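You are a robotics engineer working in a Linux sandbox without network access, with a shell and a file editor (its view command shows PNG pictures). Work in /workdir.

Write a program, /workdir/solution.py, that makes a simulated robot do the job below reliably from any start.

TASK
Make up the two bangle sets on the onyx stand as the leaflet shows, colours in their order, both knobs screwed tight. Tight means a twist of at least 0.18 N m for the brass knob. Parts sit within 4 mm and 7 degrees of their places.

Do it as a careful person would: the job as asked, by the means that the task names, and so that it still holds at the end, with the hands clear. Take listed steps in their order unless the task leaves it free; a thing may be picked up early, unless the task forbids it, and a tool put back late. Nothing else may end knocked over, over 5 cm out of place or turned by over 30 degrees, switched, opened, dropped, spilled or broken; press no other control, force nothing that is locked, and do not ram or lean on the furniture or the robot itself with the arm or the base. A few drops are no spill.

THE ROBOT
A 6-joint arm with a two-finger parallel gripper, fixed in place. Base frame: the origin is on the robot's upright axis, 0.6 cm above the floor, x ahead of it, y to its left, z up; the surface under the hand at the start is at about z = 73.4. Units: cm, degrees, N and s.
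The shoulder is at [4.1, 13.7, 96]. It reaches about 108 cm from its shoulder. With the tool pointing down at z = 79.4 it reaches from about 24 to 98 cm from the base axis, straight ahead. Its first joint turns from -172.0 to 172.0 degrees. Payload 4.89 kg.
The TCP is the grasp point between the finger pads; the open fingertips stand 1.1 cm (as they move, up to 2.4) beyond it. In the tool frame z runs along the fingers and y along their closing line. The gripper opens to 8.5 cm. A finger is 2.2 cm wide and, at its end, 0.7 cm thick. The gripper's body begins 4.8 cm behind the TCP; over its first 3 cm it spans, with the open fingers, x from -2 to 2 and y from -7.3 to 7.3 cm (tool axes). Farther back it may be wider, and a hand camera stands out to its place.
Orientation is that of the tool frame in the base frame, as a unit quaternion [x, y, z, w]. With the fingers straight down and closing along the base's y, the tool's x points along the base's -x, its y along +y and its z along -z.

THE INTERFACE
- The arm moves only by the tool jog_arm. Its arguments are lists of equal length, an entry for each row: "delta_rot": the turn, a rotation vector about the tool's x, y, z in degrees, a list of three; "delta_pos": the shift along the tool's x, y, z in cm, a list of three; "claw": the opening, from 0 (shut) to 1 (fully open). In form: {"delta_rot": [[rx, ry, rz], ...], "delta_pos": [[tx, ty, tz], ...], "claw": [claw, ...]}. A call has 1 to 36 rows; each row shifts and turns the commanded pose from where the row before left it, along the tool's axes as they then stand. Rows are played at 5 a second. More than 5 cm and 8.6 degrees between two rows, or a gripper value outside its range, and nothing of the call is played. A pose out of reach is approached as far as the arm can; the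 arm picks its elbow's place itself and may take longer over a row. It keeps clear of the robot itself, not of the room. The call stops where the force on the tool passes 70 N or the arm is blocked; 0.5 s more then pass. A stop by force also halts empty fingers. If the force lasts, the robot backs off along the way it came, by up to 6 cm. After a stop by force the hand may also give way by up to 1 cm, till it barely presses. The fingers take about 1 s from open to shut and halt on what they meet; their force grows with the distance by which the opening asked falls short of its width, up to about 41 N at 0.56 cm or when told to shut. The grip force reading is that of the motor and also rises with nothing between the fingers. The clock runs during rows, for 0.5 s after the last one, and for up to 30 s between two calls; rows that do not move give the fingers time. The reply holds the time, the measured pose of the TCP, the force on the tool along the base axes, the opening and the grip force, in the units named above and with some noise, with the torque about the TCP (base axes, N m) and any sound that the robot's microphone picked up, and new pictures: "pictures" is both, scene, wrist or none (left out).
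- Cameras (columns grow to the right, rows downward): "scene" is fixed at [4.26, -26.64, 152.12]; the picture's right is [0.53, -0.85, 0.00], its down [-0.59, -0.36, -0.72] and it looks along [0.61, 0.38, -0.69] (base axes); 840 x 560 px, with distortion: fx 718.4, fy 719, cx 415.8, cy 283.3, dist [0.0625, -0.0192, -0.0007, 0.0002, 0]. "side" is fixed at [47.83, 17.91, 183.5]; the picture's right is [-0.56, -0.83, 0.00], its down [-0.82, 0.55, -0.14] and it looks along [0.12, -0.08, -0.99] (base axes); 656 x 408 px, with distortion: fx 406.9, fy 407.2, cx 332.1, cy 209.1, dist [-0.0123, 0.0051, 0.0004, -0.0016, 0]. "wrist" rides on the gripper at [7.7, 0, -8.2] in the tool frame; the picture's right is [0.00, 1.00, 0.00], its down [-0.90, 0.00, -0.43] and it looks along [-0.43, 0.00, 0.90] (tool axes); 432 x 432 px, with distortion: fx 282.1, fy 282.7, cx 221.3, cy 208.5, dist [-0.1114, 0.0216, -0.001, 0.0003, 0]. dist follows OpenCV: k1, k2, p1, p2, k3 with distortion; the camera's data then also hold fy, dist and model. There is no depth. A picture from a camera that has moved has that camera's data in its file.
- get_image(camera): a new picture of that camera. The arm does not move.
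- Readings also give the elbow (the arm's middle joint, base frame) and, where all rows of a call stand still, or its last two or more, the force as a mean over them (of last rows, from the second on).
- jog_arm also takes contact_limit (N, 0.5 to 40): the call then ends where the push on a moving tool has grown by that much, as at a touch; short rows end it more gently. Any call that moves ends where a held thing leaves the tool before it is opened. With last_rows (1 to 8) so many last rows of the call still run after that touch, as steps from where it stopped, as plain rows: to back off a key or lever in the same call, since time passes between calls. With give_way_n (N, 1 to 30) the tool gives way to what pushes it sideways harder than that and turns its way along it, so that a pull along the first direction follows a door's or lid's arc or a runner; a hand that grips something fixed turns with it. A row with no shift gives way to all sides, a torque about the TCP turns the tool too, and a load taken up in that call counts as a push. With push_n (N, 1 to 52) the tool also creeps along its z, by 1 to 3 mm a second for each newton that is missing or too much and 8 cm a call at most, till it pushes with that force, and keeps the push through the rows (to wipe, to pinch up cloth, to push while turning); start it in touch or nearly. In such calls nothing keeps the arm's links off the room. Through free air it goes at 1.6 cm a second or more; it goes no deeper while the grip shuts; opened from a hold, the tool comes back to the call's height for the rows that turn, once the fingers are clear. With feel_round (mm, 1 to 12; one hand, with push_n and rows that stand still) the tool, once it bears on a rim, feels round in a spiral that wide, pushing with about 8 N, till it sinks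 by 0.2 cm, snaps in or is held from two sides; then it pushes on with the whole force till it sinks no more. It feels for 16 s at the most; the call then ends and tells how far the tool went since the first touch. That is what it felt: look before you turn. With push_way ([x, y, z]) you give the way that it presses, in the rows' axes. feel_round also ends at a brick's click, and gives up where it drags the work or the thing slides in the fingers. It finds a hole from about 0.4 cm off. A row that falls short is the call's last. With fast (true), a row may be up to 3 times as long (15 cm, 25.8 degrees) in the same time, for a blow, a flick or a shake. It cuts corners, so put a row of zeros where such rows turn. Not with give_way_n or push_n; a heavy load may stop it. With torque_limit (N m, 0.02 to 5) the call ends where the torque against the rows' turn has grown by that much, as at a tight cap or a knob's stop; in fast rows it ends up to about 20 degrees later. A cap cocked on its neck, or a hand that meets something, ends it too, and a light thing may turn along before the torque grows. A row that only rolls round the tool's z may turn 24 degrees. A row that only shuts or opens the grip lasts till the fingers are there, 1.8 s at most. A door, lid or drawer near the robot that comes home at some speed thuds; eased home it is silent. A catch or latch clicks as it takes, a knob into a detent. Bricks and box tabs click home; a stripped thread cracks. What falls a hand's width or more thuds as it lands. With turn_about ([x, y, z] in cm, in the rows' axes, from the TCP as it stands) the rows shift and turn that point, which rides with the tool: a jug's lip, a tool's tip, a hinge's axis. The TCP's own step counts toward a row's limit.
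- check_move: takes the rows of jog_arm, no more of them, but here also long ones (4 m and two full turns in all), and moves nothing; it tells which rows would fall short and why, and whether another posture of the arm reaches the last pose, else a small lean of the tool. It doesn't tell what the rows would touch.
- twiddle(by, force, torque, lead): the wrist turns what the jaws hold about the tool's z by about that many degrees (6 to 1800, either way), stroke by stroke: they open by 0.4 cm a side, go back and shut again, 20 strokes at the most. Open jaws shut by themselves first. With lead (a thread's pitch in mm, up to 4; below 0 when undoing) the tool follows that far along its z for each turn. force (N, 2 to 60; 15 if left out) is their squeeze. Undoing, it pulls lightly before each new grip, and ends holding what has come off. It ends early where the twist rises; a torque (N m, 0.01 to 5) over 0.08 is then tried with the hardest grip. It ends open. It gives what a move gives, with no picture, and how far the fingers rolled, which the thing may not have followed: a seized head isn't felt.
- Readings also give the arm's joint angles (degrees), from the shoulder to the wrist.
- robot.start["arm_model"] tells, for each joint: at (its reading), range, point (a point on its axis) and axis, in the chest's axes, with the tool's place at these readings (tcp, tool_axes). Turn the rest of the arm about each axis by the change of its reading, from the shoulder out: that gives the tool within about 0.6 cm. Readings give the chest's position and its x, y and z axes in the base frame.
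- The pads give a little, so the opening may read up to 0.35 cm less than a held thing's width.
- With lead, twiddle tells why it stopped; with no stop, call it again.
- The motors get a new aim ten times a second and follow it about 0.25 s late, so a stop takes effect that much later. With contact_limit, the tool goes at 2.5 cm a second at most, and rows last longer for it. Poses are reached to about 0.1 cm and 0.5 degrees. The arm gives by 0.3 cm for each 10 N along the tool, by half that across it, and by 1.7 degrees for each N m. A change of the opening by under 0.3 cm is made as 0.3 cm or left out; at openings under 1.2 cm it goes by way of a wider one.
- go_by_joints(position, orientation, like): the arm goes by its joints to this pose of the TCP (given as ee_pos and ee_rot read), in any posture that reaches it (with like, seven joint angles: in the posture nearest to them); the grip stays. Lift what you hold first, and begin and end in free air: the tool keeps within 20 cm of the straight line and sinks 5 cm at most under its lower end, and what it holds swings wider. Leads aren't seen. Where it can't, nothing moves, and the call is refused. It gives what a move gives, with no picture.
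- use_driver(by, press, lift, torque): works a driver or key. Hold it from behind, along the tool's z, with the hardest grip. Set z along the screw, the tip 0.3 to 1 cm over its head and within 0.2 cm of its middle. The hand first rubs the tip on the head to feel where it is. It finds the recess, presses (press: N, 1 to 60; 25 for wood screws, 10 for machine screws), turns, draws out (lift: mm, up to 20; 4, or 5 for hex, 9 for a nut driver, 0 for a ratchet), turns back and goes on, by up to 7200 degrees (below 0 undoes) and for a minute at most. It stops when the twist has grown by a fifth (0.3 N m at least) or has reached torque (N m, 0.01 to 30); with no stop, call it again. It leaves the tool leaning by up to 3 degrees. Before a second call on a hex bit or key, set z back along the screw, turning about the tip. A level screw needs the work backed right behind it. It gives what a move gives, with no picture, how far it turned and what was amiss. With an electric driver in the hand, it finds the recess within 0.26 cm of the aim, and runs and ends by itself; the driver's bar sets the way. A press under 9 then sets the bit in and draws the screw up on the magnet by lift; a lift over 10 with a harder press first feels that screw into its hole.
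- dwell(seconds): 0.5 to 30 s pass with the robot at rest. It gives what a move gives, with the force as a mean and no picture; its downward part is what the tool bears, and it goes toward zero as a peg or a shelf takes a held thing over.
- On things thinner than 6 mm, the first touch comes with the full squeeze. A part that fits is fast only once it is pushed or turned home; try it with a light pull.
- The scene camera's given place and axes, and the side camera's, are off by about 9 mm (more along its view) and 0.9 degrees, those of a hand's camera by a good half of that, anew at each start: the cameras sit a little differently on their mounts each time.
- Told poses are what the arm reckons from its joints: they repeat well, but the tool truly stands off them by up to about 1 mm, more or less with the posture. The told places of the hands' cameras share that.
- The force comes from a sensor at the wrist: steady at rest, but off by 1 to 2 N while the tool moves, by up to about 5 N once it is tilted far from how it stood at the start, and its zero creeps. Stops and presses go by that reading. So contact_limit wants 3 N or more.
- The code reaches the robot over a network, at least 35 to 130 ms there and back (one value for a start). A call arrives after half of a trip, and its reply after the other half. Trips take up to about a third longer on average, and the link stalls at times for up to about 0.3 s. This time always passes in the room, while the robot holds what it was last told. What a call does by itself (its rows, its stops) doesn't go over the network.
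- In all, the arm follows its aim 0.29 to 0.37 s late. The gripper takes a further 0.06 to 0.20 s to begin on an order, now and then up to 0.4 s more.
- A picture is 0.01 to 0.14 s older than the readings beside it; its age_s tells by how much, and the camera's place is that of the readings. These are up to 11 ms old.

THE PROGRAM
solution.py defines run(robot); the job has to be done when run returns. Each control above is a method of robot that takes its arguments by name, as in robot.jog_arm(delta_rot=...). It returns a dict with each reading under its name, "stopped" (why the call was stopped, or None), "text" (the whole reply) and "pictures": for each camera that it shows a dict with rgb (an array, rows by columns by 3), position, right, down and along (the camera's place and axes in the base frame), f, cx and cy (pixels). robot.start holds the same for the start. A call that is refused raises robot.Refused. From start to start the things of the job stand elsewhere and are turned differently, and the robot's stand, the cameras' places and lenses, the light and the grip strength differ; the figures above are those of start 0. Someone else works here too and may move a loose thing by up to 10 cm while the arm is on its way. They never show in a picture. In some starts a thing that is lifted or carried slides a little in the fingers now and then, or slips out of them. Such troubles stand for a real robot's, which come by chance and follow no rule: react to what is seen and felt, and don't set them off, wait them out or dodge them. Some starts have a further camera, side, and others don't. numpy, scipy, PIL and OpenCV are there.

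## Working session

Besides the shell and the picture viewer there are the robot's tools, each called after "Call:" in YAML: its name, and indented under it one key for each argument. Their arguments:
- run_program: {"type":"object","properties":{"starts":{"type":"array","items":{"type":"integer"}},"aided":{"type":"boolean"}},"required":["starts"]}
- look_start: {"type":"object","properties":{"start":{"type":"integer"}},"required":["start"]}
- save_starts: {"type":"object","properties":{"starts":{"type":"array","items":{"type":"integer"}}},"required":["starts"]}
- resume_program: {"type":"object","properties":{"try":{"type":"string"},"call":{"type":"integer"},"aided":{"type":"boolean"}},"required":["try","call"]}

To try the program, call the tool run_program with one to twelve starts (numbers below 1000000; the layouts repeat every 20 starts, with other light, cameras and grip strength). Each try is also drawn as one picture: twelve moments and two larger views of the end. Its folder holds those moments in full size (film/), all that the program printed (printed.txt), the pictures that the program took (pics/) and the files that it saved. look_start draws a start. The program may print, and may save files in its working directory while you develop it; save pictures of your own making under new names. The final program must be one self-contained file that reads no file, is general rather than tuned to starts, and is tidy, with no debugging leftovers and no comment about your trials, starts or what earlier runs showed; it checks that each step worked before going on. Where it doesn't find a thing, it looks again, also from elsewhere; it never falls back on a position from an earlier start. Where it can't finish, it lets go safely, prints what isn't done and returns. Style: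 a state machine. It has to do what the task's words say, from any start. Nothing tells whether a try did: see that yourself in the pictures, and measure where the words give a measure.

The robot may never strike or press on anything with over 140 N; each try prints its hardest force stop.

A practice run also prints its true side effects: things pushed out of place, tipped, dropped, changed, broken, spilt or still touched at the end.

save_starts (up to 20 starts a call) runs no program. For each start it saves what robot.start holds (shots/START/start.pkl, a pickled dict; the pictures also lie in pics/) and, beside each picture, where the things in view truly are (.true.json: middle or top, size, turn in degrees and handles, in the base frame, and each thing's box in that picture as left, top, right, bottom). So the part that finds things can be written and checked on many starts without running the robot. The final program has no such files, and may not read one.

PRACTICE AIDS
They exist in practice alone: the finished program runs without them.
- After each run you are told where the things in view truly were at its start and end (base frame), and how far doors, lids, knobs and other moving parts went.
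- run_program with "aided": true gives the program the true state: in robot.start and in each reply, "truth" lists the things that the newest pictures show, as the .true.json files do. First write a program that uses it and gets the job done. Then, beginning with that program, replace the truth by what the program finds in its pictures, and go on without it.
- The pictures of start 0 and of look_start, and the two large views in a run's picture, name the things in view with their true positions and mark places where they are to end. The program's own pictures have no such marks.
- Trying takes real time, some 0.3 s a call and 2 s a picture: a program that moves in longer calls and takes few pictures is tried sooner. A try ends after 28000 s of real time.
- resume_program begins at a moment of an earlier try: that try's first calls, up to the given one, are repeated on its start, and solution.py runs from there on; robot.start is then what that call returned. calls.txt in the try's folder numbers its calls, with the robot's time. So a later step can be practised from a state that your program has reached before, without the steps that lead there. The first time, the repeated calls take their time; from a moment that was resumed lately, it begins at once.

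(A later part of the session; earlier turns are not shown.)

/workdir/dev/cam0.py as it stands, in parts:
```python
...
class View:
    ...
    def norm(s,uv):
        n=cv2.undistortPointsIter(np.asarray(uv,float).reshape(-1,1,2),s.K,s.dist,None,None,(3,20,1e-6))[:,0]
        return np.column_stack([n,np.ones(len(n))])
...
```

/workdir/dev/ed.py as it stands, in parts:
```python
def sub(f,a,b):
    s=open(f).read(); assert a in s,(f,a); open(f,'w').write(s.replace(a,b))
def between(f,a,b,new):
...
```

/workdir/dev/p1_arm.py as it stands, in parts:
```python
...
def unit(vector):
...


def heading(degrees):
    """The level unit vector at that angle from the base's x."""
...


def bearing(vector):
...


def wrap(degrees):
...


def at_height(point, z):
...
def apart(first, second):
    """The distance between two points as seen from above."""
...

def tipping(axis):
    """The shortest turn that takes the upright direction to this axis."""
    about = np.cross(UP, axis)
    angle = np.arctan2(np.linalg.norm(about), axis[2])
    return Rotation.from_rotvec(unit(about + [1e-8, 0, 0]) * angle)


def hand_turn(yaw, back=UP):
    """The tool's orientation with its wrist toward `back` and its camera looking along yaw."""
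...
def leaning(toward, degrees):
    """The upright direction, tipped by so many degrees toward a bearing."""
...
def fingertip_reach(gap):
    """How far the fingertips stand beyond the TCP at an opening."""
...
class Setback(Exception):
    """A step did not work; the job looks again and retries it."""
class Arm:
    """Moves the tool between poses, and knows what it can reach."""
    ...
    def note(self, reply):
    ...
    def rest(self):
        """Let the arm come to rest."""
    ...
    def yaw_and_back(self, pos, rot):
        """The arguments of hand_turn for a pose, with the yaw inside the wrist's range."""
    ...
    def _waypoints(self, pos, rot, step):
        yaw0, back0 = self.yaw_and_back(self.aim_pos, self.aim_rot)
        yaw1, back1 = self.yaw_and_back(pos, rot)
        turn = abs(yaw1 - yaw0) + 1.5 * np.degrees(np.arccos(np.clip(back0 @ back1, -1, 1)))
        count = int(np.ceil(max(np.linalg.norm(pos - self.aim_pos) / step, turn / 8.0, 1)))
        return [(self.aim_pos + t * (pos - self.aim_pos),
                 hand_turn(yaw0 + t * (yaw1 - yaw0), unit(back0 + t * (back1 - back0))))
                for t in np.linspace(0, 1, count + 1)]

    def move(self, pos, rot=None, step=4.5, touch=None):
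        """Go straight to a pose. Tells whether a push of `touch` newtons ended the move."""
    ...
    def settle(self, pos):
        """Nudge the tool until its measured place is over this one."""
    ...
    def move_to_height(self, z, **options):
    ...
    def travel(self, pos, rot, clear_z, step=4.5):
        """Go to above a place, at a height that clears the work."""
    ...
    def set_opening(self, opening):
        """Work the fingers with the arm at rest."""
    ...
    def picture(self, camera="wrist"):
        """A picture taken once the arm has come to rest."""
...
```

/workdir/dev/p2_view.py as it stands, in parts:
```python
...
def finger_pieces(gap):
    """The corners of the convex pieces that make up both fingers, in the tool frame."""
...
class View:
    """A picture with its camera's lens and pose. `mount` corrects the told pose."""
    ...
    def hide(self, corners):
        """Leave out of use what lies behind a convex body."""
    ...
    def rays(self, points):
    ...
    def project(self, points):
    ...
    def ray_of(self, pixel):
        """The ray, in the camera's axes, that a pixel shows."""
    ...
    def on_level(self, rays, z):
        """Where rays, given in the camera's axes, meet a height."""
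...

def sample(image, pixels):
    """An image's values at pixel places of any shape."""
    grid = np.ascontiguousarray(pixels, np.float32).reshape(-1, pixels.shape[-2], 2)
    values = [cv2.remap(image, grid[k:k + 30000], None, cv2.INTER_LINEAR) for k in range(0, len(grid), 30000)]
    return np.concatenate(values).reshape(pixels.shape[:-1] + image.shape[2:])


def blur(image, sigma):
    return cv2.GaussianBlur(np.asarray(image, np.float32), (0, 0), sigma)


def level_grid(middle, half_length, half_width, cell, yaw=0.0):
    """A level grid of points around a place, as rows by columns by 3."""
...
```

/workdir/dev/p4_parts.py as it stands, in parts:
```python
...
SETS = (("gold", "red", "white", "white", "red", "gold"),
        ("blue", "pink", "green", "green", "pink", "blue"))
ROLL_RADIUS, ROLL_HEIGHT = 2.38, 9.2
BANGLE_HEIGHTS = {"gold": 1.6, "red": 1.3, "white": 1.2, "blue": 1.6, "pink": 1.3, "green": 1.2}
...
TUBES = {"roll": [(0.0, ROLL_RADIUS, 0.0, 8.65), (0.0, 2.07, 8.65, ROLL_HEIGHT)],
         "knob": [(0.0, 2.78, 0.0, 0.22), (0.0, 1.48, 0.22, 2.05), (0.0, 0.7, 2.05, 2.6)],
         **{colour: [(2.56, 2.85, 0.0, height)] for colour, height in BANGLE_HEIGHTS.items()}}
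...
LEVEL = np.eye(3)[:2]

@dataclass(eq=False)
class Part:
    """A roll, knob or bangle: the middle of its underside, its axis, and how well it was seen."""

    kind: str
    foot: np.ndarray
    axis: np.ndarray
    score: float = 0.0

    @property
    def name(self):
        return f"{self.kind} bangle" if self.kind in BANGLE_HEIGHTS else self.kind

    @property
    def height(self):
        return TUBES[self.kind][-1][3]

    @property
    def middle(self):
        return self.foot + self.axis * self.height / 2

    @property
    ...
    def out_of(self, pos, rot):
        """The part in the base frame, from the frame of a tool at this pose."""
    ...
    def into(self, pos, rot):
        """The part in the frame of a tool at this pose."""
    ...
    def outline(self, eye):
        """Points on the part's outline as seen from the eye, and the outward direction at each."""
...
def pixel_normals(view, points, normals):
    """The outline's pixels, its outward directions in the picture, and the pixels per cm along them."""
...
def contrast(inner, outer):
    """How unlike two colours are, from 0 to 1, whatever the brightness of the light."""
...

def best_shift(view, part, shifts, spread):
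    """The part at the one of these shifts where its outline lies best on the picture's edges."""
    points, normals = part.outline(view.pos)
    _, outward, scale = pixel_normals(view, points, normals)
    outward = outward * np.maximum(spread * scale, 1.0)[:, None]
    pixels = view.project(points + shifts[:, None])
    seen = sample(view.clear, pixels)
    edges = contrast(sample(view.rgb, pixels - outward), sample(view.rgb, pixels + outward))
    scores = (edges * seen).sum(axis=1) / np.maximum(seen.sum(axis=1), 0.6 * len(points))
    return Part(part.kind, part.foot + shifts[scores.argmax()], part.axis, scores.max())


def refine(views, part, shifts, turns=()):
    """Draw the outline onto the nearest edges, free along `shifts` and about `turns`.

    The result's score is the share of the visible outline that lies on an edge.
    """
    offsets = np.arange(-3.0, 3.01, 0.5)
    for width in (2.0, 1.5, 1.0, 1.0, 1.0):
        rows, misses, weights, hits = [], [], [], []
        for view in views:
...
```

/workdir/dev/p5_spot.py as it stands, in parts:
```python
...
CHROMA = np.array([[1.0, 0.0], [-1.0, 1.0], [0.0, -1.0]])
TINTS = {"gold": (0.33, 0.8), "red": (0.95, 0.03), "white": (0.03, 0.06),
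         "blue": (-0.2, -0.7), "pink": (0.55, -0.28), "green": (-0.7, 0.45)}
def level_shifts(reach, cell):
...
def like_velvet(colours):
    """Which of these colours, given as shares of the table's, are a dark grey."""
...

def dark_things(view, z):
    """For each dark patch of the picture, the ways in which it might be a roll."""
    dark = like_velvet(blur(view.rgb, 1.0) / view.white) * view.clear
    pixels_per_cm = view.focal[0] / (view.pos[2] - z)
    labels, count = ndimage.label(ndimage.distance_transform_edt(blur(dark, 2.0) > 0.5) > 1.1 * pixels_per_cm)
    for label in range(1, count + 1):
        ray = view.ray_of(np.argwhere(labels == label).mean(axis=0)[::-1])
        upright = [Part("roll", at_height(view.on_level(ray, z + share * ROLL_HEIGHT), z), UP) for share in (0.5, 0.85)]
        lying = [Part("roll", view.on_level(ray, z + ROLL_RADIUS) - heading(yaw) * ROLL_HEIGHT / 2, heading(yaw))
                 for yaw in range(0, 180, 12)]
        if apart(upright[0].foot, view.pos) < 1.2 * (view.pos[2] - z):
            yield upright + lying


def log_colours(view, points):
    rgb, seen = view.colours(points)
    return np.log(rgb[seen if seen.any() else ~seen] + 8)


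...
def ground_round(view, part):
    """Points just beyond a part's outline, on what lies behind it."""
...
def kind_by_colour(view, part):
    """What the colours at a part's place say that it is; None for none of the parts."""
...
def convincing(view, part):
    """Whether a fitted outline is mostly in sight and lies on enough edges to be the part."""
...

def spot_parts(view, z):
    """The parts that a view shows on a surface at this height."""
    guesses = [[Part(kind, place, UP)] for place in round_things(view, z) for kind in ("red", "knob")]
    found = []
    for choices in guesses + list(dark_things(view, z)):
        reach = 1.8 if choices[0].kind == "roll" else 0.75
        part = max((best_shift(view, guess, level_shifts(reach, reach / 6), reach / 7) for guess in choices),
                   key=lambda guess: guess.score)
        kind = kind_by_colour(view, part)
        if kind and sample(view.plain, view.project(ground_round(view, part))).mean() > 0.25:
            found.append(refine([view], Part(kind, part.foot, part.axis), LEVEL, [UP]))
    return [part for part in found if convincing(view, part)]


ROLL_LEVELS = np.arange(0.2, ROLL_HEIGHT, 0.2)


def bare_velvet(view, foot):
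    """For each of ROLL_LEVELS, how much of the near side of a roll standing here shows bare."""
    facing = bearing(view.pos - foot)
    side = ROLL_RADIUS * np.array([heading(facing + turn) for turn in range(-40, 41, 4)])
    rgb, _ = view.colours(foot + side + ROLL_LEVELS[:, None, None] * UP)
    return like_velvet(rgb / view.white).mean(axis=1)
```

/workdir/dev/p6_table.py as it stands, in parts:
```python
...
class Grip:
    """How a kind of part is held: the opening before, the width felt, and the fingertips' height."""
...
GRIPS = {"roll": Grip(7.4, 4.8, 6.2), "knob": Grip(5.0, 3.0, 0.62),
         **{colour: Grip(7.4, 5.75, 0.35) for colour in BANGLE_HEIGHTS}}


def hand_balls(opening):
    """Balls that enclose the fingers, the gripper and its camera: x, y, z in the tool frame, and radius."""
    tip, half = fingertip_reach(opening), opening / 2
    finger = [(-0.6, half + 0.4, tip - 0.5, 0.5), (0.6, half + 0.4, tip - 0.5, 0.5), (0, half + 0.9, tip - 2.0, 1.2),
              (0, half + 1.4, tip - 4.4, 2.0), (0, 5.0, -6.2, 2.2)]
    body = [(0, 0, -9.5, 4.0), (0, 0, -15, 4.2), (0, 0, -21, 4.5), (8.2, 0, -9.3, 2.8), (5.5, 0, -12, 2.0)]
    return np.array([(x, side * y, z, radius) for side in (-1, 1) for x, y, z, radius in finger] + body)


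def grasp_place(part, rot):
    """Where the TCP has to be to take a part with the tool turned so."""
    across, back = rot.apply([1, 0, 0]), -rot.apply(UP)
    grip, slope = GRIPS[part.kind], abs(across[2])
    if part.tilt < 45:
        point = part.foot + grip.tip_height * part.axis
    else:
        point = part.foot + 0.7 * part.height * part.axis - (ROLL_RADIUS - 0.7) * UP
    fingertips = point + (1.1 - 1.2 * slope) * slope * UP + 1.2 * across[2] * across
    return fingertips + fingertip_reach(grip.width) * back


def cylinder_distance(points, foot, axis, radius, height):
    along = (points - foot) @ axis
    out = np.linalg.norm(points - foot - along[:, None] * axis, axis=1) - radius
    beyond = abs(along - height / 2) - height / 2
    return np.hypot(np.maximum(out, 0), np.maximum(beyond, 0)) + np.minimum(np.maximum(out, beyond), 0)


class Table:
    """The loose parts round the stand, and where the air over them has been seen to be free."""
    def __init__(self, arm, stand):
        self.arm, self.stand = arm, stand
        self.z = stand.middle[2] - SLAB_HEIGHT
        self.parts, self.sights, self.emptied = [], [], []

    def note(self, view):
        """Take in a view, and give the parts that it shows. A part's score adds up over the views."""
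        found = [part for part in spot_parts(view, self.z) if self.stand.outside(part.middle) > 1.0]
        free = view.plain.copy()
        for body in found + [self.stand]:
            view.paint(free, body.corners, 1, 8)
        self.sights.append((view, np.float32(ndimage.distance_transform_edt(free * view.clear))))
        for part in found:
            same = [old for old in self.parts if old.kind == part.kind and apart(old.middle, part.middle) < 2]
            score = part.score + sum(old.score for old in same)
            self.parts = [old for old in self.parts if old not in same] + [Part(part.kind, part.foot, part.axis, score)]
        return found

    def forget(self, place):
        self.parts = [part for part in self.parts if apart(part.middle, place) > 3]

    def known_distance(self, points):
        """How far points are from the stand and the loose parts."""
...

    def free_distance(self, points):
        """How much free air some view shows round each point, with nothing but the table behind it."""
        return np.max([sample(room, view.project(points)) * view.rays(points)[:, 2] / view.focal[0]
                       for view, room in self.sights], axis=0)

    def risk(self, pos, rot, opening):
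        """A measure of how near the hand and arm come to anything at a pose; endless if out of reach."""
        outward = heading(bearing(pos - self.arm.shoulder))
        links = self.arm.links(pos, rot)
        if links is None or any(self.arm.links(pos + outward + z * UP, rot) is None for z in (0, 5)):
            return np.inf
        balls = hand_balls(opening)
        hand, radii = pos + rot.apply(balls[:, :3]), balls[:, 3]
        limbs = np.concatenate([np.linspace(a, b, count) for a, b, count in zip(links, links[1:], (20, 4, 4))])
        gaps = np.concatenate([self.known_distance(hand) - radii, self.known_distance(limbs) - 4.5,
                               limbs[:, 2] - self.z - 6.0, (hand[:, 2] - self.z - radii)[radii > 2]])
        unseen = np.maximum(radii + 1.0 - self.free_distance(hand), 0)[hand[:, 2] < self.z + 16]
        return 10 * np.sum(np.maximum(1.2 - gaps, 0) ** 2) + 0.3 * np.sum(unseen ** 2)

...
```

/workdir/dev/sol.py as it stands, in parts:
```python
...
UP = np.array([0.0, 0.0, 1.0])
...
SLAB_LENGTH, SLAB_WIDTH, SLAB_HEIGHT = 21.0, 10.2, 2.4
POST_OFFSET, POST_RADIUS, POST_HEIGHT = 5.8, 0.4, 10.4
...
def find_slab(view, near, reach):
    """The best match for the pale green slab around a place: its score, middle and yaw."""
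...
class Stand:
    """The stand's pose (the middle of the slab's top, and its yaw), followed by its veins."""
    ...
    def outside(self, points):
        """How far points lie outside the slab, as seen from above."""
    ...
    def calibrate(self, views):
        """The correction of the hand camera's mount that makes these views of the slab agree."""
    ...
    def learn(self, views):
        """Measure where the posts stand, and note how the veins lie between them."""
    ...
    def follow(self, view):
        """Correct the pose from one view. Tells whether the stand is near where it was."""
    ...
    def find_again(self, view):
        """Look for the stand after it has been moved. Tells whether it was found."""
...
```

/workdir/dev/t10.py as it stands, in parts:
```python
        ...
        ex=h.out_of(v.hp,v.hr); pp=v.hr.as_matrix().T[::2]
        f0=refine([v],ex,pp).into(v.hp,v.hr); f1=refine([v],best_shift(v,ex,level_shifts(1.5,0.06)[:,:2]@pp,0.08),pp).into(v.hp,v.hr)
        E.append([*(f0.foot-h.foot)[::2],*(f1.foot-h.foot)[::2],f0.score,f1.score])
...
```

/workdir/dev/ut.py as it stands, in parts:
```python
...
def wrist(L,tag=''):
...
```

View /workdir/v/a.png

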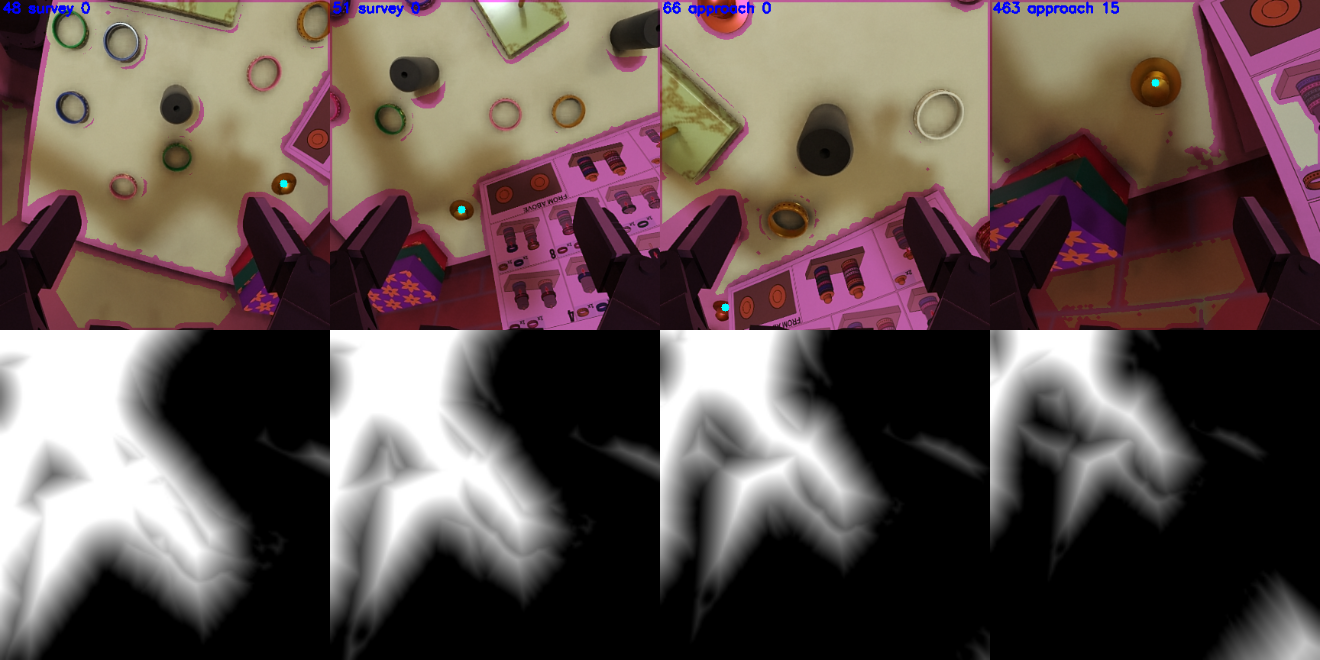

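```bash
cd /workdir/dev && python - <<'EOF'
from ed import *
P='p4_parts.py'
sub(P,'(0.0, 2.78, 0.0, 0.22), (0.0, 1.48, 0.22, 2.05)','(0.0, 2.75, 0.0, 0.12), (0.0, 1.48, 0.12, 2.05)')
between(P,'def best_shift','def refine','''def best_fit(views, guesses, shifts, spread):
    """Of these guesses at each of these shifts, the one whose outline lies best on the pictures' edges."""
    fits = []
    for part in guesses:
        scores = 0.0
        for view in views:
            points, normals = part.outline(view.pos)
            _, outward, scale = pixel_normals(view, points, normals)
            outward = outward * np.maximum(spread * scale, 1.0)[:, None]
            pixels = view.project(points + shifts[:, None])
            seen = sample(view.clear, pixels)
            edges = contrast(sample(view.rgb, pixels - outward), sample(view.rgb, pixels + outward))
            scores += (edges * seen).sum(axis=1) / np.maximum(seen.sum(axis=1), 0.6 * len(points))
        fits.append(Part(part.kind, part.foot + shifts[scores.argmax()], part.axis, scores.max() / len(views)))
    return best_of(fits)


def best_of(parts):
    return max(parts, key=lambda part: part.score)


''')
sub(P,'''    @property
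    def tilt(self):
        return np.degrees(np.arccos(np.clip(self.axis[2], -1, 1)))

''','')
sub('p1_arm.py','def tipping','''def angle_between(first, second):
    return np.degrees(np.arccos(np.clip(unit(first) @ unit(second), -1, 1)))


def tipping''')
sub('p1_arm.py','1.5 * np.degrees(np.arccos(np.clip(back0 @ back1, -1, 1)))','1.5 * angle_between(back0, back1)')

S='p5_spot.py'
between(S,'def dark_things','def log_colours','''def dark_things(view, z):
    """For each dark patch of the picture, the places where it might be a standing roll."""
    dark = like_velvet(blur(view.rgb, 1.0) / view.white) * view.clear
    pixels_per_cm = view.focal[0] / (view.pos[2] - z)
    labels, count = ndimage.label(ndimage.distance_transform_edt(blur(dark, 2.0) > 0.5) > 1.1 * pixels_per_cm)
    for label in range(1, count + 1):
        ray = view.ray_of(np.argwhere(labels == label).mean(axis=0)[::-1])
        places = [at_height(view.on_level(ray, z + share * ROLL_HEIGHT), z) for share in (0.5, 0.85)]
        if apart(places[0], view.pos) < 1.2 * (view.pos[2] - z):
            yield places


''')
between(S,'def spot_parts','ROLL_LEVELS =','''def spot_parts(view, z):
    """The parts that a view shows standing on a surface at this height."""
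    guesses = [best_fit([view], [Part(kind, place, UP)], level_shifts(0.75, 0.125), 0.1)
               for place in round_things(view, z) for kind in ("red", "knob")]
    guesses += [best_fit([view], [Part("roll", place, UP) for place in places], level_shifts(1.8, 0.3), 0.25)
                for places in dark_things(view, z)]
    found = []
    for part in guesses:
        kind = kind_by_colour(view, part)
        if kind and sample(view.plain, view.project(ground_round(view, part))).mean() > 0.25:
            found.append(refine([view], Part(kind, part.foot, UP), LEVEL))
    return [part for part in found if convincing(view, part)]


def coloured_like(view, kind):
    """A mask of the pixels that have the colour of this kind of part."""
    colours = blur(view.rgb, 1.0) / view.white
    if kind == "roll":
        return like_velvet(colours) * view.clear
    chroma, tint = np.log(colours + 0.04) @ CHROMA, np.array(TINTS.get(kind, TINTS["gold"]))
    alike = (chroma @ tint > 0.75 * tint @ tint) & (unit(chroma) @ unit(tint) > 0.96)
    return (alike | (np.linalg.norm(chroma - tint, axis=-1) < 0.15)) * (1 - view.plain) * view.clear


def spot_fallen(views, kind, places):
    """The part of this kind that lies any way up at one of these places, if the views agree on one."""
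    votes, sightings = 0.0, 1.0
    for view in views:
        pixels = view.project(places)
        pixels_per_cm = view.focal[0] / np.median(view.rays(places)[:, 2])
        votes += np.sqrt(sample(blur(coloured_like(view, kind), 2.0 * pixels_per_cm), pixels))
        sightings += sample(view.clear, pixels)
    votes /= sightings
    axes = [leaning(toward, tilt) for tilt in range(0, 181, 18)
            for toward in np.linspace(0, 360, 1 + round(19 * np.sin(np.radians(tilt))), endpoint=False)]
    cube = np.indices((5, 5, 5)).reshape(3, -1).T - 2.0
    fits = []
    for _ in range(2):
        middle = places[votes.argmax()]
        votes[np.linalg.norm(places - middle, axis=1) < 6] = 0
        for cell in (0.6, 0.25):
            guesses = [Part(kind, middle - axis * TUBES[kind][-1][3] / 2, axis) for axis in axes]
            part = best_fit(views, guesses, cell * cube, 0.7 * cell)
            middle = part.middle
        for _ in range(3):
            part = refine(views, part, np.eye(3), np.eye(3))
        fits.append(part)
    DBG.append(fits)
    return best_of(fits) if best_of(fits).score > 0.4 else None

DBG = []
''')

T='p6_table.py'
sub(T,'''def hand_balls''','''FLANGE_GRIP = Grip(7.4, 5.5, 0.0)


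def from_the_top(part, rot):
    return angle_between(part.axis, -rot.apply(UP)) < 50


def grip_for(part, rot):
    return GRIPS[part.kind] if part.kind != "knob" or from_the_top(part, rot) else FLANGE_GRIP


def hand_balls''')
sub(T,"BANGLE_HEIGHTS}}\n\n\nFLANGE","BANGLE_HEIGHTS}}\nFLANGE")
between(T,'def grasp_place','def cylinder_distance','''def grasp_place(part, rot):
    """Where the TCP has to be to take a part with the tool turned so."""
    across, back = rot.apply([1, 0, 0]), -rot.apply(UP)
    grip = grip_for(part, rot)
    if not from_the_top(part, rot):
        return part.foot + {"roll": 0.7, "knob": 0.03}.get(part.kind, 0.5) * part.height * part.axis + 0.9 * back
    slope = across @ part.axis
    fingertips = part.foot + (grip.tip_height + (1.1 - 1.2 * abs(slope)) * abs(slope)) * part.axis + 1.2 * slope * across
    return fingertips + fingertip_reach(grip.width) * back


''')
sub(T,'''        self.sights.append((view, np.float32(ndimage.distance_transform_edt(free * view.clear))))
''','''        free = free * view.clear > 0
        room = ndimage.distance_transform_edt(free) - ndimage.distance_transform_edt(~free)
        self.sights.append((view, np.float32(room)))
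''')
between(T,'    def free_distance','    def risk','''    def free_distance(self, points):
        """How much free air some view shows round each point, with nothing but the table behind it."""
        distance = np.full(len(points), -2.0)
        for view, room in self.sights:
            pixels = view.project(points)
            seen = sample(view.clear, pixels) > 0
            distance[seen] = np.maximum(distance, sample(room, pixels) * view.rays(points)[:, 2] / view.focal[0])[seen]
        return distance

''')
between(T,'        gaps = np.conc',None,'''        heights = hand[:, 2] - self.z
        gaps = np.concatenate([self.known_distance(hand) - radii, self.known_distance(limbs) - 4.5,
                               limbs[:, 2] - self.z - 6.0, heights - radii + (radii < 2)])
        unseen = np.maximum(radii + 0.5 - self.free_distance(hand), 0)
        return 10 * np.sum(np.maximum(1.2 - gaps, 0) ** 2) + unseen ** 2 @ np.interp(heights, [8, 16], [0.5, 0])

    def plan_grasp(self, part, failed):
        """The safest orientation for taking a part, unlike those that have failed, and its risk."""
        swing = self.arm.swing(part.foot)
        square = [hand_turn(swing + turn, part.axis) for turn in range(-165, 166, 15)]
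        if angle_between(part.axis, UP) < 5:
            leans = [(swing + turn, -lean) for lean in range(8, 49, 4) for turn in range(-50, 51, 10)]
        else:
            leans = [(bearing(part.axis), lean) for lean in range(-45, 46, 5)]
        slanting = [hand_turn(way + flip, leaning(way, lean)) for way, lean in leans for flip in (0, 180)]
        best, least = None, np.inf
        for rot in square + slanting:
            yaw, back = self.arm.yaw_and_back(part.foot, rot)
            slant = angle_between(back, part.axis)
            cost = 0.006 * abs(yaw - swing) + (slant > 4) * (10 + 0.15 * slant)
            cost += sum(25 * np.exp(-(np.degrees((rot * other.inv()).magnitude()) / 25) ** 2) for other in failed)
            if cost < least and angle_between(back, UP) < 50:
                risk = self.risk(grasp_place(part, rot), rot, grip_for(part, rot).opening)
                if cost + risk < least:
                    best, least = (rot, risk), cost + risk
        if best is None:
            raise Setback(f"the {part.name} is out of reach")
        self.cost = best[1]
        return best

    def plan_setting_down(self, held):
        """The safest pose that stands a held part on a free spot, as upright as the hand can lean."""
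        on_table = cv2.convexHull(np.float32(self.places_seen + list(self.stand.corners))[:, :2].copy())
        spots = level_grid(at_height(self.stand.middle, self.z), 30, 30, 1.5).reshape(-1, 3)
        spots = np.array([spot for spot in spots if 45 < apart(spot, self.arm.shoulder) < 82
                          and cv2.pointPolygonTest(on_table, spot[:2], True) > 1.5])
        room = np.minimum(self.known_distance(spots + 0.5 * UP), self.free_distance(spots) + 1.0)
        lean = np.clip(np.degrees(np.arctan2(held.axis[0], -held.axis[2])), -48, 48)
        best, least = None, np.inf
        for index in np.argsort(-room)[:60:4]:
            for turn in range(-160, 161, 20):
                yaw = self.arm.swing(spots[index]) + turn
                rot = hand_turn(yaw, leaning(yaw, lean))
                pos = spots[index] - at_height(rot.apply(held.foot), rot.apply(held.corners)[:, 2].min())
                cost = self.risk(pos, rot, self.arm.gap + 2) + max(8 - room[index], 0) ** 2 + 0.004 * abs(turn)
                if cost < least:
                    best, least = (pos, rot), cost
        if best is None:
            raise Setback("there is no free spot on the table")
        return best
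''')
sub(T,"self.parts, self.sights, self.emptied","self.parts, self.sights, self.places_seen")
sub(T,'''[Part(part.kind, part.foot, part.axis, score)]
''','''[Part(part.kind, part.foot, UP, score)]
            if same:
                self.places_seen.append(part.foot)
''')
EOF
cat > p7_job.py <<'EOF'


# ----------------------------------------------------------------- the job

NOMINAL_TABLE_Z = 74.0
CLEAR_HEIGHT = 16.0  # over the table, for the lowest point of the hand and of what it holds
PALM_DEPTH = 4.8
TOUCH = 4.0  # N
KNOB_SEATED = 1.2  # how far a tight knob reaches down over its post
THREAD_PITCH_MM = 1.25
TIGHTENING_TORQUE = 0.3  # N m
MOST_SETBACKS = 14  # in one step

# Views of the slab for calibration: turn of the wrist, shift ahead, shift to the left, height.
CALIBRATION_VIEWS = ((0, 0, 0, 19), (75, 0, 0, 19), (150, 0, 0, 19), (-75, 0, 0, 19), (-150, 0, 0, 19),
                     (0, 0, 7, 19), (0, 0, -7, 19), (0, -7, 0, 22), (0, 6, 0, 28))
# Rounds of looking for parts: distance from the stand, height, first turn of the wrist.
SURVEYS = ((20, 32, -157), (28, 34, -140), (8, 24, -150))
# Sideways offsets at which a part is tried on its post.
PROBES = [np.zeros(3)] + [0.14 * ring * heading(angle) for ring in (1, 2) for angle in range(0, 360, 60 // ring)]


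@dataclass
class Step:
    """One part to fit: its kind, its post, and the height of its underside over the slab."""

    kind: str
    post: int
    height: float

    def seated(self, stand):
        return Part(self.kind, stand.post(self.post, self.height), UP)

    def __str__(self):
        return f"{name_of(self.kind)} at {self.height:.1f} cm on the {('left', 'right')[self.post]} post"


def leaflet_steps():
    """Both rolls, then the bangles pair by pair from the bottom up, then both knobs."""
    steps = [Step("roll", post, 0.0) for post in (0, 1)]
    for level in range(len(SETS[0])):
        for post, colours in enumerate(SETS):
            steps.append(Step(colours[level], post, sum(BANGLE_HEIGHTS[below] for below in colours[:level])))
    return steps + [Step("knob", post, POST_HEIGHT - KNOB_SEATED) for post in (0, 1)]


class State(Enum):
    FIND_STAND = auto()
    MEASURE_STAND = auto()
    SURVEY = auto()
    SEARCH = auto()
    APPROACH = auto()
    PICK = auto()
    SET_DOWN = auto()
    FIT = auto()
    SCREW = auto()
    CHECK = auto()
    RECOVER = auto()
    GIVE_UP = auto()
    WITHDRAW = auto()
    END = auto()


class Job:
    """The state machine. Each state is the method of that name, which gives the next state."""

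    def __init__(self, robot):
        self.robot, self.arm = robot, Arm(robot)
        self.mount = np.zeros(6)
        self.stand = self.table = None
        self.steps, self.done = leaflet_steps(), []
        self.target = self.held = self.grip = None
        self.begin_step()

    def begin_step(self):
        self.surveys = self.setbacks = self.picks = 0
        self.failed_grasps = []
        self.last_seen_at = None
        self.knob_is_tight = False

    def run(self):
        state = State.FIND_STAND
        while state is not State.END:
            try:
                state = getattr(self, state.name.lower())()
            except (Setback, self.robot.Refused) as setback:
                print(f"{state.name}: {setback}")
                self.setbacks += 1
                retry = State.RECOVER if self.setbacks < MOST_SETBACKS else State.GIVE_UP
                state = {State.GIVE_UP: State.WITHDRAW, State.WITHDRAW: State.END}.get(state, retry)
        for step in self.steps:
            print(f"Not done: {step}")

    # ------------------------------------------------------------- helpers

    @property
    def table_z(self):
        return self.table.z if self.table else NOMINAL_TABLE_Z

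    def go_over(self, place, rot):
        """Carry the hand, and what it holds, to above a place."""
        hanging = -rot.apply(self.held.corners)[:, 2].min() if self.held else 0.0
        self.arm.travel(place, rot, self.table_z + CLEAR_HEIGHT + max(hanging, 2.0), 3.0 if self.held else 4.5)

    def look(self):
        view = View(self.arm.picture(), self.mount)
        for corners in finger_pieces(self.arm.gap):
            view.hide(self.arm.pos + self.arm.rot.apply(corners))
        return view

    def look_from(self, place, yaw, ahead, height):
        """A view along a yaw, with the TCP so far ahead of a place and so high over the table."""
        self.go_over(at_height(place + ahead * heading(yaw), self.table_z + height), hand_turn(yaw))
        return self.look()

    def yaw_across_stand(self):
        """The yaw nearest to the arm's own at which the camera sees both posts side by side."""
        swing = self.arm.swing(self.stand.middle)
        return swing + wrap(2 * (self.stand.yaw + 90 - swing)) / 2

    def follow_stand(self, view):
        """Bring the stand's pose up to date; if it has been moved, find it again and start over."""
        if self.stand.follow(view):
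            return
        for turn in (0, 70, -70, 140):
            if self.stand.find_again(self.look_from(self.stand.middle, self.arm.swing(self.stand.middle) + turn, 0, 30)):
                raise Setback("the stand has been moved")
        raise Setback("the stand is not in sight")

    def feel_top(self, expected, margin):
        """By how much the top of a post or knob is higher than expected, felt with the shut fingers."""
        arm, touching = self.arm, expected + fingertip_reach(0.0) * UP
        self.go_over(touching + margin * UP, hand_turn(self.yaw_across_stand()))
        arm.set_opening(0.0)
        arm.settle(expected)
        if not arm.move_to_height(touching[2] - margin, step=0.2, touch=TOUCH):
            raise Setback("nothing was felt where the post should be")
        excess = arm.pos[2] - touching[2]
        arm.move_to_height(arm.pos[2] + 2.0)
        return excess

    def still_holding(self):
        return self.held is not None and abs(self.arm.gap - self.grip.width) < 0.4

    def check_hold(self):
        if not self.still_holding():
            raise Setback(f"the {self.held.name} is not in the fingers")

    def measure_hold(self, view):
        """Note where the held part is in the fingers, and tell how far it has slid."""
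        arm = self.arm
        expected = self.held.out_of(arm.pos, arm.rot)
        pad_plane = arm.rot.as_matrix().T[::2]
        anywhere = best_fit([view], [expected], level_shifts(1.5, 0.06)[:, :2] @ pad_plane, 0.08)
        unmoved, moved = (refine([view], guess, pad_plane) for guess in (expected, anywhere))
        seen = moved if moved.score > unmoved.score + 0.05 else unmoved
        self.dbg = seen.into(arm.pos, arm.rot)
        if seen.score < 0.3:
            raise Setback(f"the {seen.name} sits askew in the fingers")
        slide = np.linalg.norm(seen.foot - expected.foot)
        if slide > 0.2:
            self.held = seen.into(arm.pos, arm.rot)
        return slide

    def let_go(self):
        self.arm.set_opening(self.grip.opening)
        self.held = None

    # -------------------------------------------------------------- states

    def find_stand(self):
        """Find the slab in any camera, or else by sweeping the hand camera over the table."""
        arm = self.arm
        base = at_height(arm.shoulder, NOMINAL_TABLE_Z + SLAB_HEIGHT)
        sightings = [find_slab(View(arm.picture(camera)), base, 100) for camera in self.robot.start["pictures"]]
        places = [middle for score, middle, _ in sorted(sightings, key=lambda sighting: -sighting[0]) if score > 0.3]
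        places += [base + 68 * heading(bearing(arm.pos - base) + turn) for turn in (0, 25, -25, 50, -50)]
        arm.opening = arm.FULL_OPENING
        for place in places:
            score, middle, yaw = find_slab(self.look_from(place, arm.swing(place), -5, 30), place, 35)
            if score > 0.45:
                left = bearing(middle - base) + 90
                self.stand = Stand(middle, left + wrap(2 * (yaw - left)) / 2)
                return State.MEASURE_STAND
        raise Setback("the stand is not in sight")

    def measure_stand(self):
        """Calibrate the hand camera on the slab, find the posts, and feel how high they are."""
        stand = self.stand
        yaw = self.arm.swing(stand.middle)
        views = [self.look_from(stand.middle + left * heading(yaw + 90), yaw + turn, ahead, height)
                 for turn, ahead, left, height in CALIBRATION_VIEWS]
        mount = stand.calibrate(views)
        stand.learn(views)
        # Pictures cannot tell the camera's height on its mount from the height of the slab.
        camera_up = views[0].told_rot.inv().apply(UP)
        rise = -mount[:3] @ camera_up
        rise += self.feel_top(stand.post(0, POST_HEIGHT + rise), 3.0)
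        mount[:3] += rise * camera_up
        stand.middle[2] += rise
        self.mount, self.table = mount, Table(self.arm, stand)
        return State.SURVEY

    def survey(self):
        """Look outward from over the stand, all the way round; from elsewhere when asked again."""
        if self.surveys == len(SURVEYS):
            print(f"No loose {name_of(self.steps[0].kind)} was found")
            return State.GIVE_UP
        distance, height, first = SURVEYS[self.surveys]
        self.surveys += 1
        self.arm.opening = self.arm.FULL_OPENING
        self.table.parts, self.table.sights = [], []
        middle = self.stand.middle
        for turn in range(first, 170, 45):
            self.table.note(self.look_from(middle, self.arm.swing(middle) + turn, distance, height))
        self.last_seen_at = middle if self.surveys > 1 else None
        return State.APPROACH

    def search(self):
        """Look from all sides at where a part went missing; it may lie any way up, or on the stand."""
        kind, table = self.steps[0].kind, self.table
        place, self.last_seen_at = self.last_seen_at, None
        known = len(table.loose(kind))
        self.arm.opening = self.arm.FULL_OPENING
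        views = []
        for turn in range(-150, 151, 60):
            views.append(self.look_from(place, self.arm.swing(place) + turn, -6, 26))
            table.note(views[-1])
        if len([part for part in table.loose(kind) if part.score > 2]) > known:
            return State.APPROACH
        self.target = table.find_fallen(views, kind, place, [step.seated(self.stand) for step in self.done])
        self.dbg = DBG[-1]
        return State.PICK if self.target else State.APPROACH

    def approach(self):
        """Go over the best seen part of the kind that is due, and see whether it is still there."""
        kind, table = self.steps[0].kind, self.table
        if self.last_seen_at is not None and len(table.loose(kind)) < sum(step.kind == kind for step in self.steps):
            return State.SEARCH
        if not table.loose(kind):
            return State.SURVEY
        part = best_of(table.loose(kind))
        table.forget(part.middle)
        self.last_seen_at = part.middle
        rot, risk = table.plan_grasp(part, self.failed_grasps)
        self.arm.opening = self.arm.FULL_OPENING
        if risk > 5:
            inward = self.arm.swing(part.foot) + 160
            self.go_over(part.foot + 24 * UP, hand_turn(inward, leaning(inward, 20)))
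            table.note(self.look())
        self.go_over(grasp_place(part, rot), rot)
        there = [seen for seen in table.note(self.look())
                 if apart(seen.middle, part.middle) < 3 and GRIPS[seen.kind] == GRIPS[kind]]
        table.forget(part.middle)
        if not there:
            raise Setback(f"the {part.name} is not where it was seen")
        self.target = Part(kind, there[0].foot, UP)
        return State.PICK

    def pick(self):
        """Come down to just over the part, look at it once more, and take it."""
        arm, part = self.arm, self.target
        self.last_seen_at = part.middle
        self.picks += 1
        if self.picks > MOST_SETBACKS:
            return State.GIVE_UP
        rot, _ = self.table.plan_grasp(part, self.failed_grasps)
        self.failed_grasps.append(rot)
        self.grip = grip_for(part, rot)
        arm.opening = self.grip.opening
        place = grasp_place(part, rot)
        self.go_over(place, rot)
        if arm.move(at_height(place, part.corners[:, 2].max() + 3.2), step=0.4, touch=TOUCH):
            raise Setback(f"the hand met something over the {part.name}")
        view = self.look()
        part = refine([view], best_fit([view], [part], level_shifts(0.8, 0.08), 0.07), LEVEL)
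        self.dbg = part, kind_by_colour(view, part)
        on_table = part.foot[2] < self.table_z + 0.3
        if part.score < 0.3 or (on_table and kind_by_colour(view, part) != part.kind):
            self.table.note(view)
            raise Setback(f"there is no {part.name} under the hand")
        place = grasp_place(part, rot)
        arm.settle(place)
        if arm.move_to_height(place[2], step=0.3, touch=TOUCH):
            raise Setback(f"the fingers met something beside the {part.name}")
        arm.set_opening(0.0)
        self.held = part.into(arm.pos, arm.rot)
        self.held.foot[1] = 0.0
        self.check_hold()
        self.failed_grasps.pop()
        return State.FIT if on_table and angle_between(self.held.axis, -UP) < 4 else State.SET_DOWN

    def set_down(self):
        """Stand the held part on a free spot, from where it can be taken squarely."""
        arm = self.arm
        pos, rot = self.table.plan_setting_down(self.held)
        self.go_over(pos, rot)
        self.check_hold()
        if not arm.move(pos + UP, step=0.4, touch=TOUCH):
            arm.move(pos - 0.3 * UP, step=0.12, touch=TOUCH)
        part = self.held.out_of(arm.pos, arm.rot)
        if arm.pos[2] > pos[2] + 1.2:
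            raise Setback(f"the spot for the {part.name} is not free")
        self.let_go()
        self.table.parts.append(Part(part.kind, at_height(part.foot, self.table_z), UP, np.inf))
        return State.APPROACH

    def fit(self):
        """Lower the held part over its post, feeling for the way in where it catches."""
        arm, stand, step = self.arm, self.stand, self.steps[0]
        self.go_over(stand.post(step.post), hand_turn(self.yaw_across_stand()))
        view = self.look()
        self.check_hold()
        if self.measure_hold(view) > 0.35 and step.kind == "knob":
            raise Setback("the knob has slid in the fingers")
        self.follow_stand(view)
        rim, entry = {"roll": (POST_HEIGHT, 1.0), "knob": (POST_HEIGHT, 0.22)}.get(step.kind, (ROLL_HEIGHT, 1.0))
        offset = -arm.rot.apply(self.held.foot)
        on_rim = stand.post(step.post, rim) + offset
        arm.settle(on_rim)
        if arm.move_to_height(on_rim[2] + 0.8, step=0.4, touch=TOUCH):
            raise Setback(f"the {self.held.name} met something over the post")
        for probe in PROBES:
            arm.settle(on_rim + probe)
            touched = arm.move_to_height(on_rim[2] - entry - 0.8, step=0.2, touch=TOUCH)
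            self.check_hold()
            if arm.pos[2] < on_rim[2] - entry:
                break
            arm.move_to_height(arm.pos[2] + 0.5)
        else:
            raise Setback(f"the {self.held.name} does not go onto its post")
        if step.kind == "knob":
            if not touched:
                raise Setback("the knob did not meet its thread")
            return State.SCREW
        # The post's tip keeps the palm from taking the lowest bangles all the way: they slide the rest.
        seat = stand.middle[2] + max(step.height + offset[2], POST_HEIGHT + 0.3 - PALM_DEPTH)
        if not arm.move_to_height(seat + 0.6, step=0.5, touch=2 * TOUCH):
            arm.move_to_height(seat + 0.05, step=0.2, touch=2 * TOUCH)
        if arm.pos[2] > seat + 0.8:
            raise Setback(f"the {self.held.name} sticks on its way down")
        self.let_go()
        return State.CHECK

    def screw(self):
        """Run the knob down its thread until the twist shows that it is tight."""
        arm, upright = self.arm, hand_turn(self.yaw_across_stand())
        self.held = None
        for _ in range(6):
            self.knob_is_tight = arm.screw(540, TIGHTENING_TORQUE, THREAD_PITCH_MM)
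            if self.knob_is_tight:
                return State.CHECK
            if arm.gap < GRIPS["knob"].width:
                break
            arm.move(arm.pos, upright)
        raise Setback("the knob did not tighten")

    def check(self):
        """See, or for a knob feel, whether the part that is due sits where it belongs."""
        arm, stand, step = self.arm, self.stand, self.steps[0]
        yaw = self.yaw_across_stand() + (0, 30, -30)[self.setbacks % 3]
        view = self.look_from(stand.post(step.post), yaw, -8, 18)
        self.follow_stand(view)
        part = step.seated(stand)
        self.last_seen_at = part.foot
        if step.kind == "knob":
            proud = self.dbg = self.feel_top(part.foot + part.height * UP, 2.2)
            if proud < -0.7:
                return State.SEARCH
            if proud > 0.25 or not self.knob_is_tight:
                self.setbacks += 1
                arm.set_opening(GRIPS["knob"].opening)
                arm.move_to_height(grasp_place(part, arm.rot)[2] + proud, step=0.3, touch=TOUCH)
                return State.SCREW if self.setbacks < MOST_SETBACKS else State.GIVE_UP
        else:
            bare = bare_velvet(view, stand.post(step.post))
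            under_top = (0.0 if step.kind == "roll" else step.height + part.height) - ROLL_LEVELS
            nothing_above = bare[under_top < -0.8].min() > 0.4
            in_place = step.kind == "roll" or bare[abs(under_top - 0.8) < 0.35].mean() < 0.5
            self.dbg = bare[under_top < -0.8].min(), step.kind == "roll" or bare[abs(under_top - 0.8) < 0.35].mean()
            if not (nothing_above and in_place):
                return State.SEARCH
        self.done.append(self.steps.pop(0))
        self.begin_step()
        return State.APPROACH if self.steps else State.WITHDRAW

    def recover(self):
        """Get the hand clear after a setback, and go on from what it holds and sees."""
        arm = self.arm
        if self.table is None:
            return State.FIND_STAND
        arm.rest()
        place = arm.pos
        if self.held and not self.still_holding():
            self.last_seen_at = place
            self.let_go()
        view = self.look_from(place, arm.swing(place), -3, 24)
        if self.held:
            return State.SET_DOWN
        self.table.note(view)
        return State.CHECK if self.stand.outside(place) < 0 else State.APPROACH

    def give_up(self):
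        """Put down whatever is in the hand."""
        if self.still_holding():
            self.set_down()
        return State.WITHDRAW

    def withdraw(self):
        """Leave the hand empty, and well clear of the work."""
        if self.held:
            self.arm.move_to_height(self.table_z + 2.5, step=0.3, touch=TOUCH)
            self.let_go()
        self.arm.rise(self.table_z + 26)
        return State.END


def run(robot):
    Job(robot).run()
EOF
python - <<'EOF'
from ed import *
sub('p4_parts.py','''        return f"{self.kind} bangle" if self.kind in BANGLE_HEIGHTS else self.kind''','''        return name_of(self.kind)''')
sub('p4_parts.py','''@dataclass(eq=False)''','''def name_of(kind):
    return f"{kind} bangle" if kind in BANGLE_HEIGHTS else kind


@dataclass(eq=False)''')
sub('p6_table.py','''    def forget(self''','''    def loose(self, kind):
        return [part for part in self.parts if part.kind == kind]

    def find_fallen(self, views, kind, near, fitted):
        """A part that lies any way up near a place, other than the known and the fitted ones."""
        for view in views:
            for part in self.parts + fitted:
                view.hide(part.corners)
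        heights = np.arange(0.8, 14.0, 1.0)[:, None, None, None] * UP
        return spot_fallen(views, kind, (level_grid(at_height(near, self.z), 20, 20, 0.8) + heights).reshape(-1, 3))

    def forget(self''')
between('p2_view.py','def sample','def blur','''def sample(image, pixels):
    """An image's values at pixel places of any shape; zero outside it."""
    flat = np.ascontiguousarray(pixels, np.float32).reshape(1, -1, 2)
    values = [cv2.remap(image, flat[:, k:k + 30000], None, cv2.INTER_LINEAR) for k in range(0, flat.shape[1], 30000)]
    return np.concatenate(values, axis=1).reshape(pixels.shape[:-1] + image.shape[2:])


''')
EOF
cat > drop.py <<'EOF'

# dev-only fault injection: let go of parts over the stand
_fit = Job.fit
_rng = None
def _bad_fit(self):
    global _rng
    if _rng is None: _rng = np.random.default_rng(int(abs(self.mount[0]) * 1e5)); self.dropped = set()
    k = len(self.done); step = self.steps[0]
    if k in DROPS and k not in self.dropped:
        self.dropped.add(k)
        self.go_over(self.stand.post(step.post) + _rng.uniform(2.5, 6.5) * heading(_rng.uniform(0, 360)), hand_turn(self.yaw_across_stand()))
        self.arm.set_opening(8); self.arm.rest(); self.arm.set_opening(0)
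        raise Setback("DROPPED %d" % k)
    return _fit(self)
Job.fit = _bad_fit
DROPS = (14, 15)
EOF
sed -i 's/best_shift(v,ex,/best_fit([v],[ex],/' t10.py; sh build.sh rec.py dbg.py drop.py; python t7.py 008_start1 008_start3 | head -4
```

```text
miss 008_start1 brass knob hover  12
miss 008_start3 green stone bangle survey 8
0.24907535314559937
roll 19 [0.82 0.85 1.  ]
```

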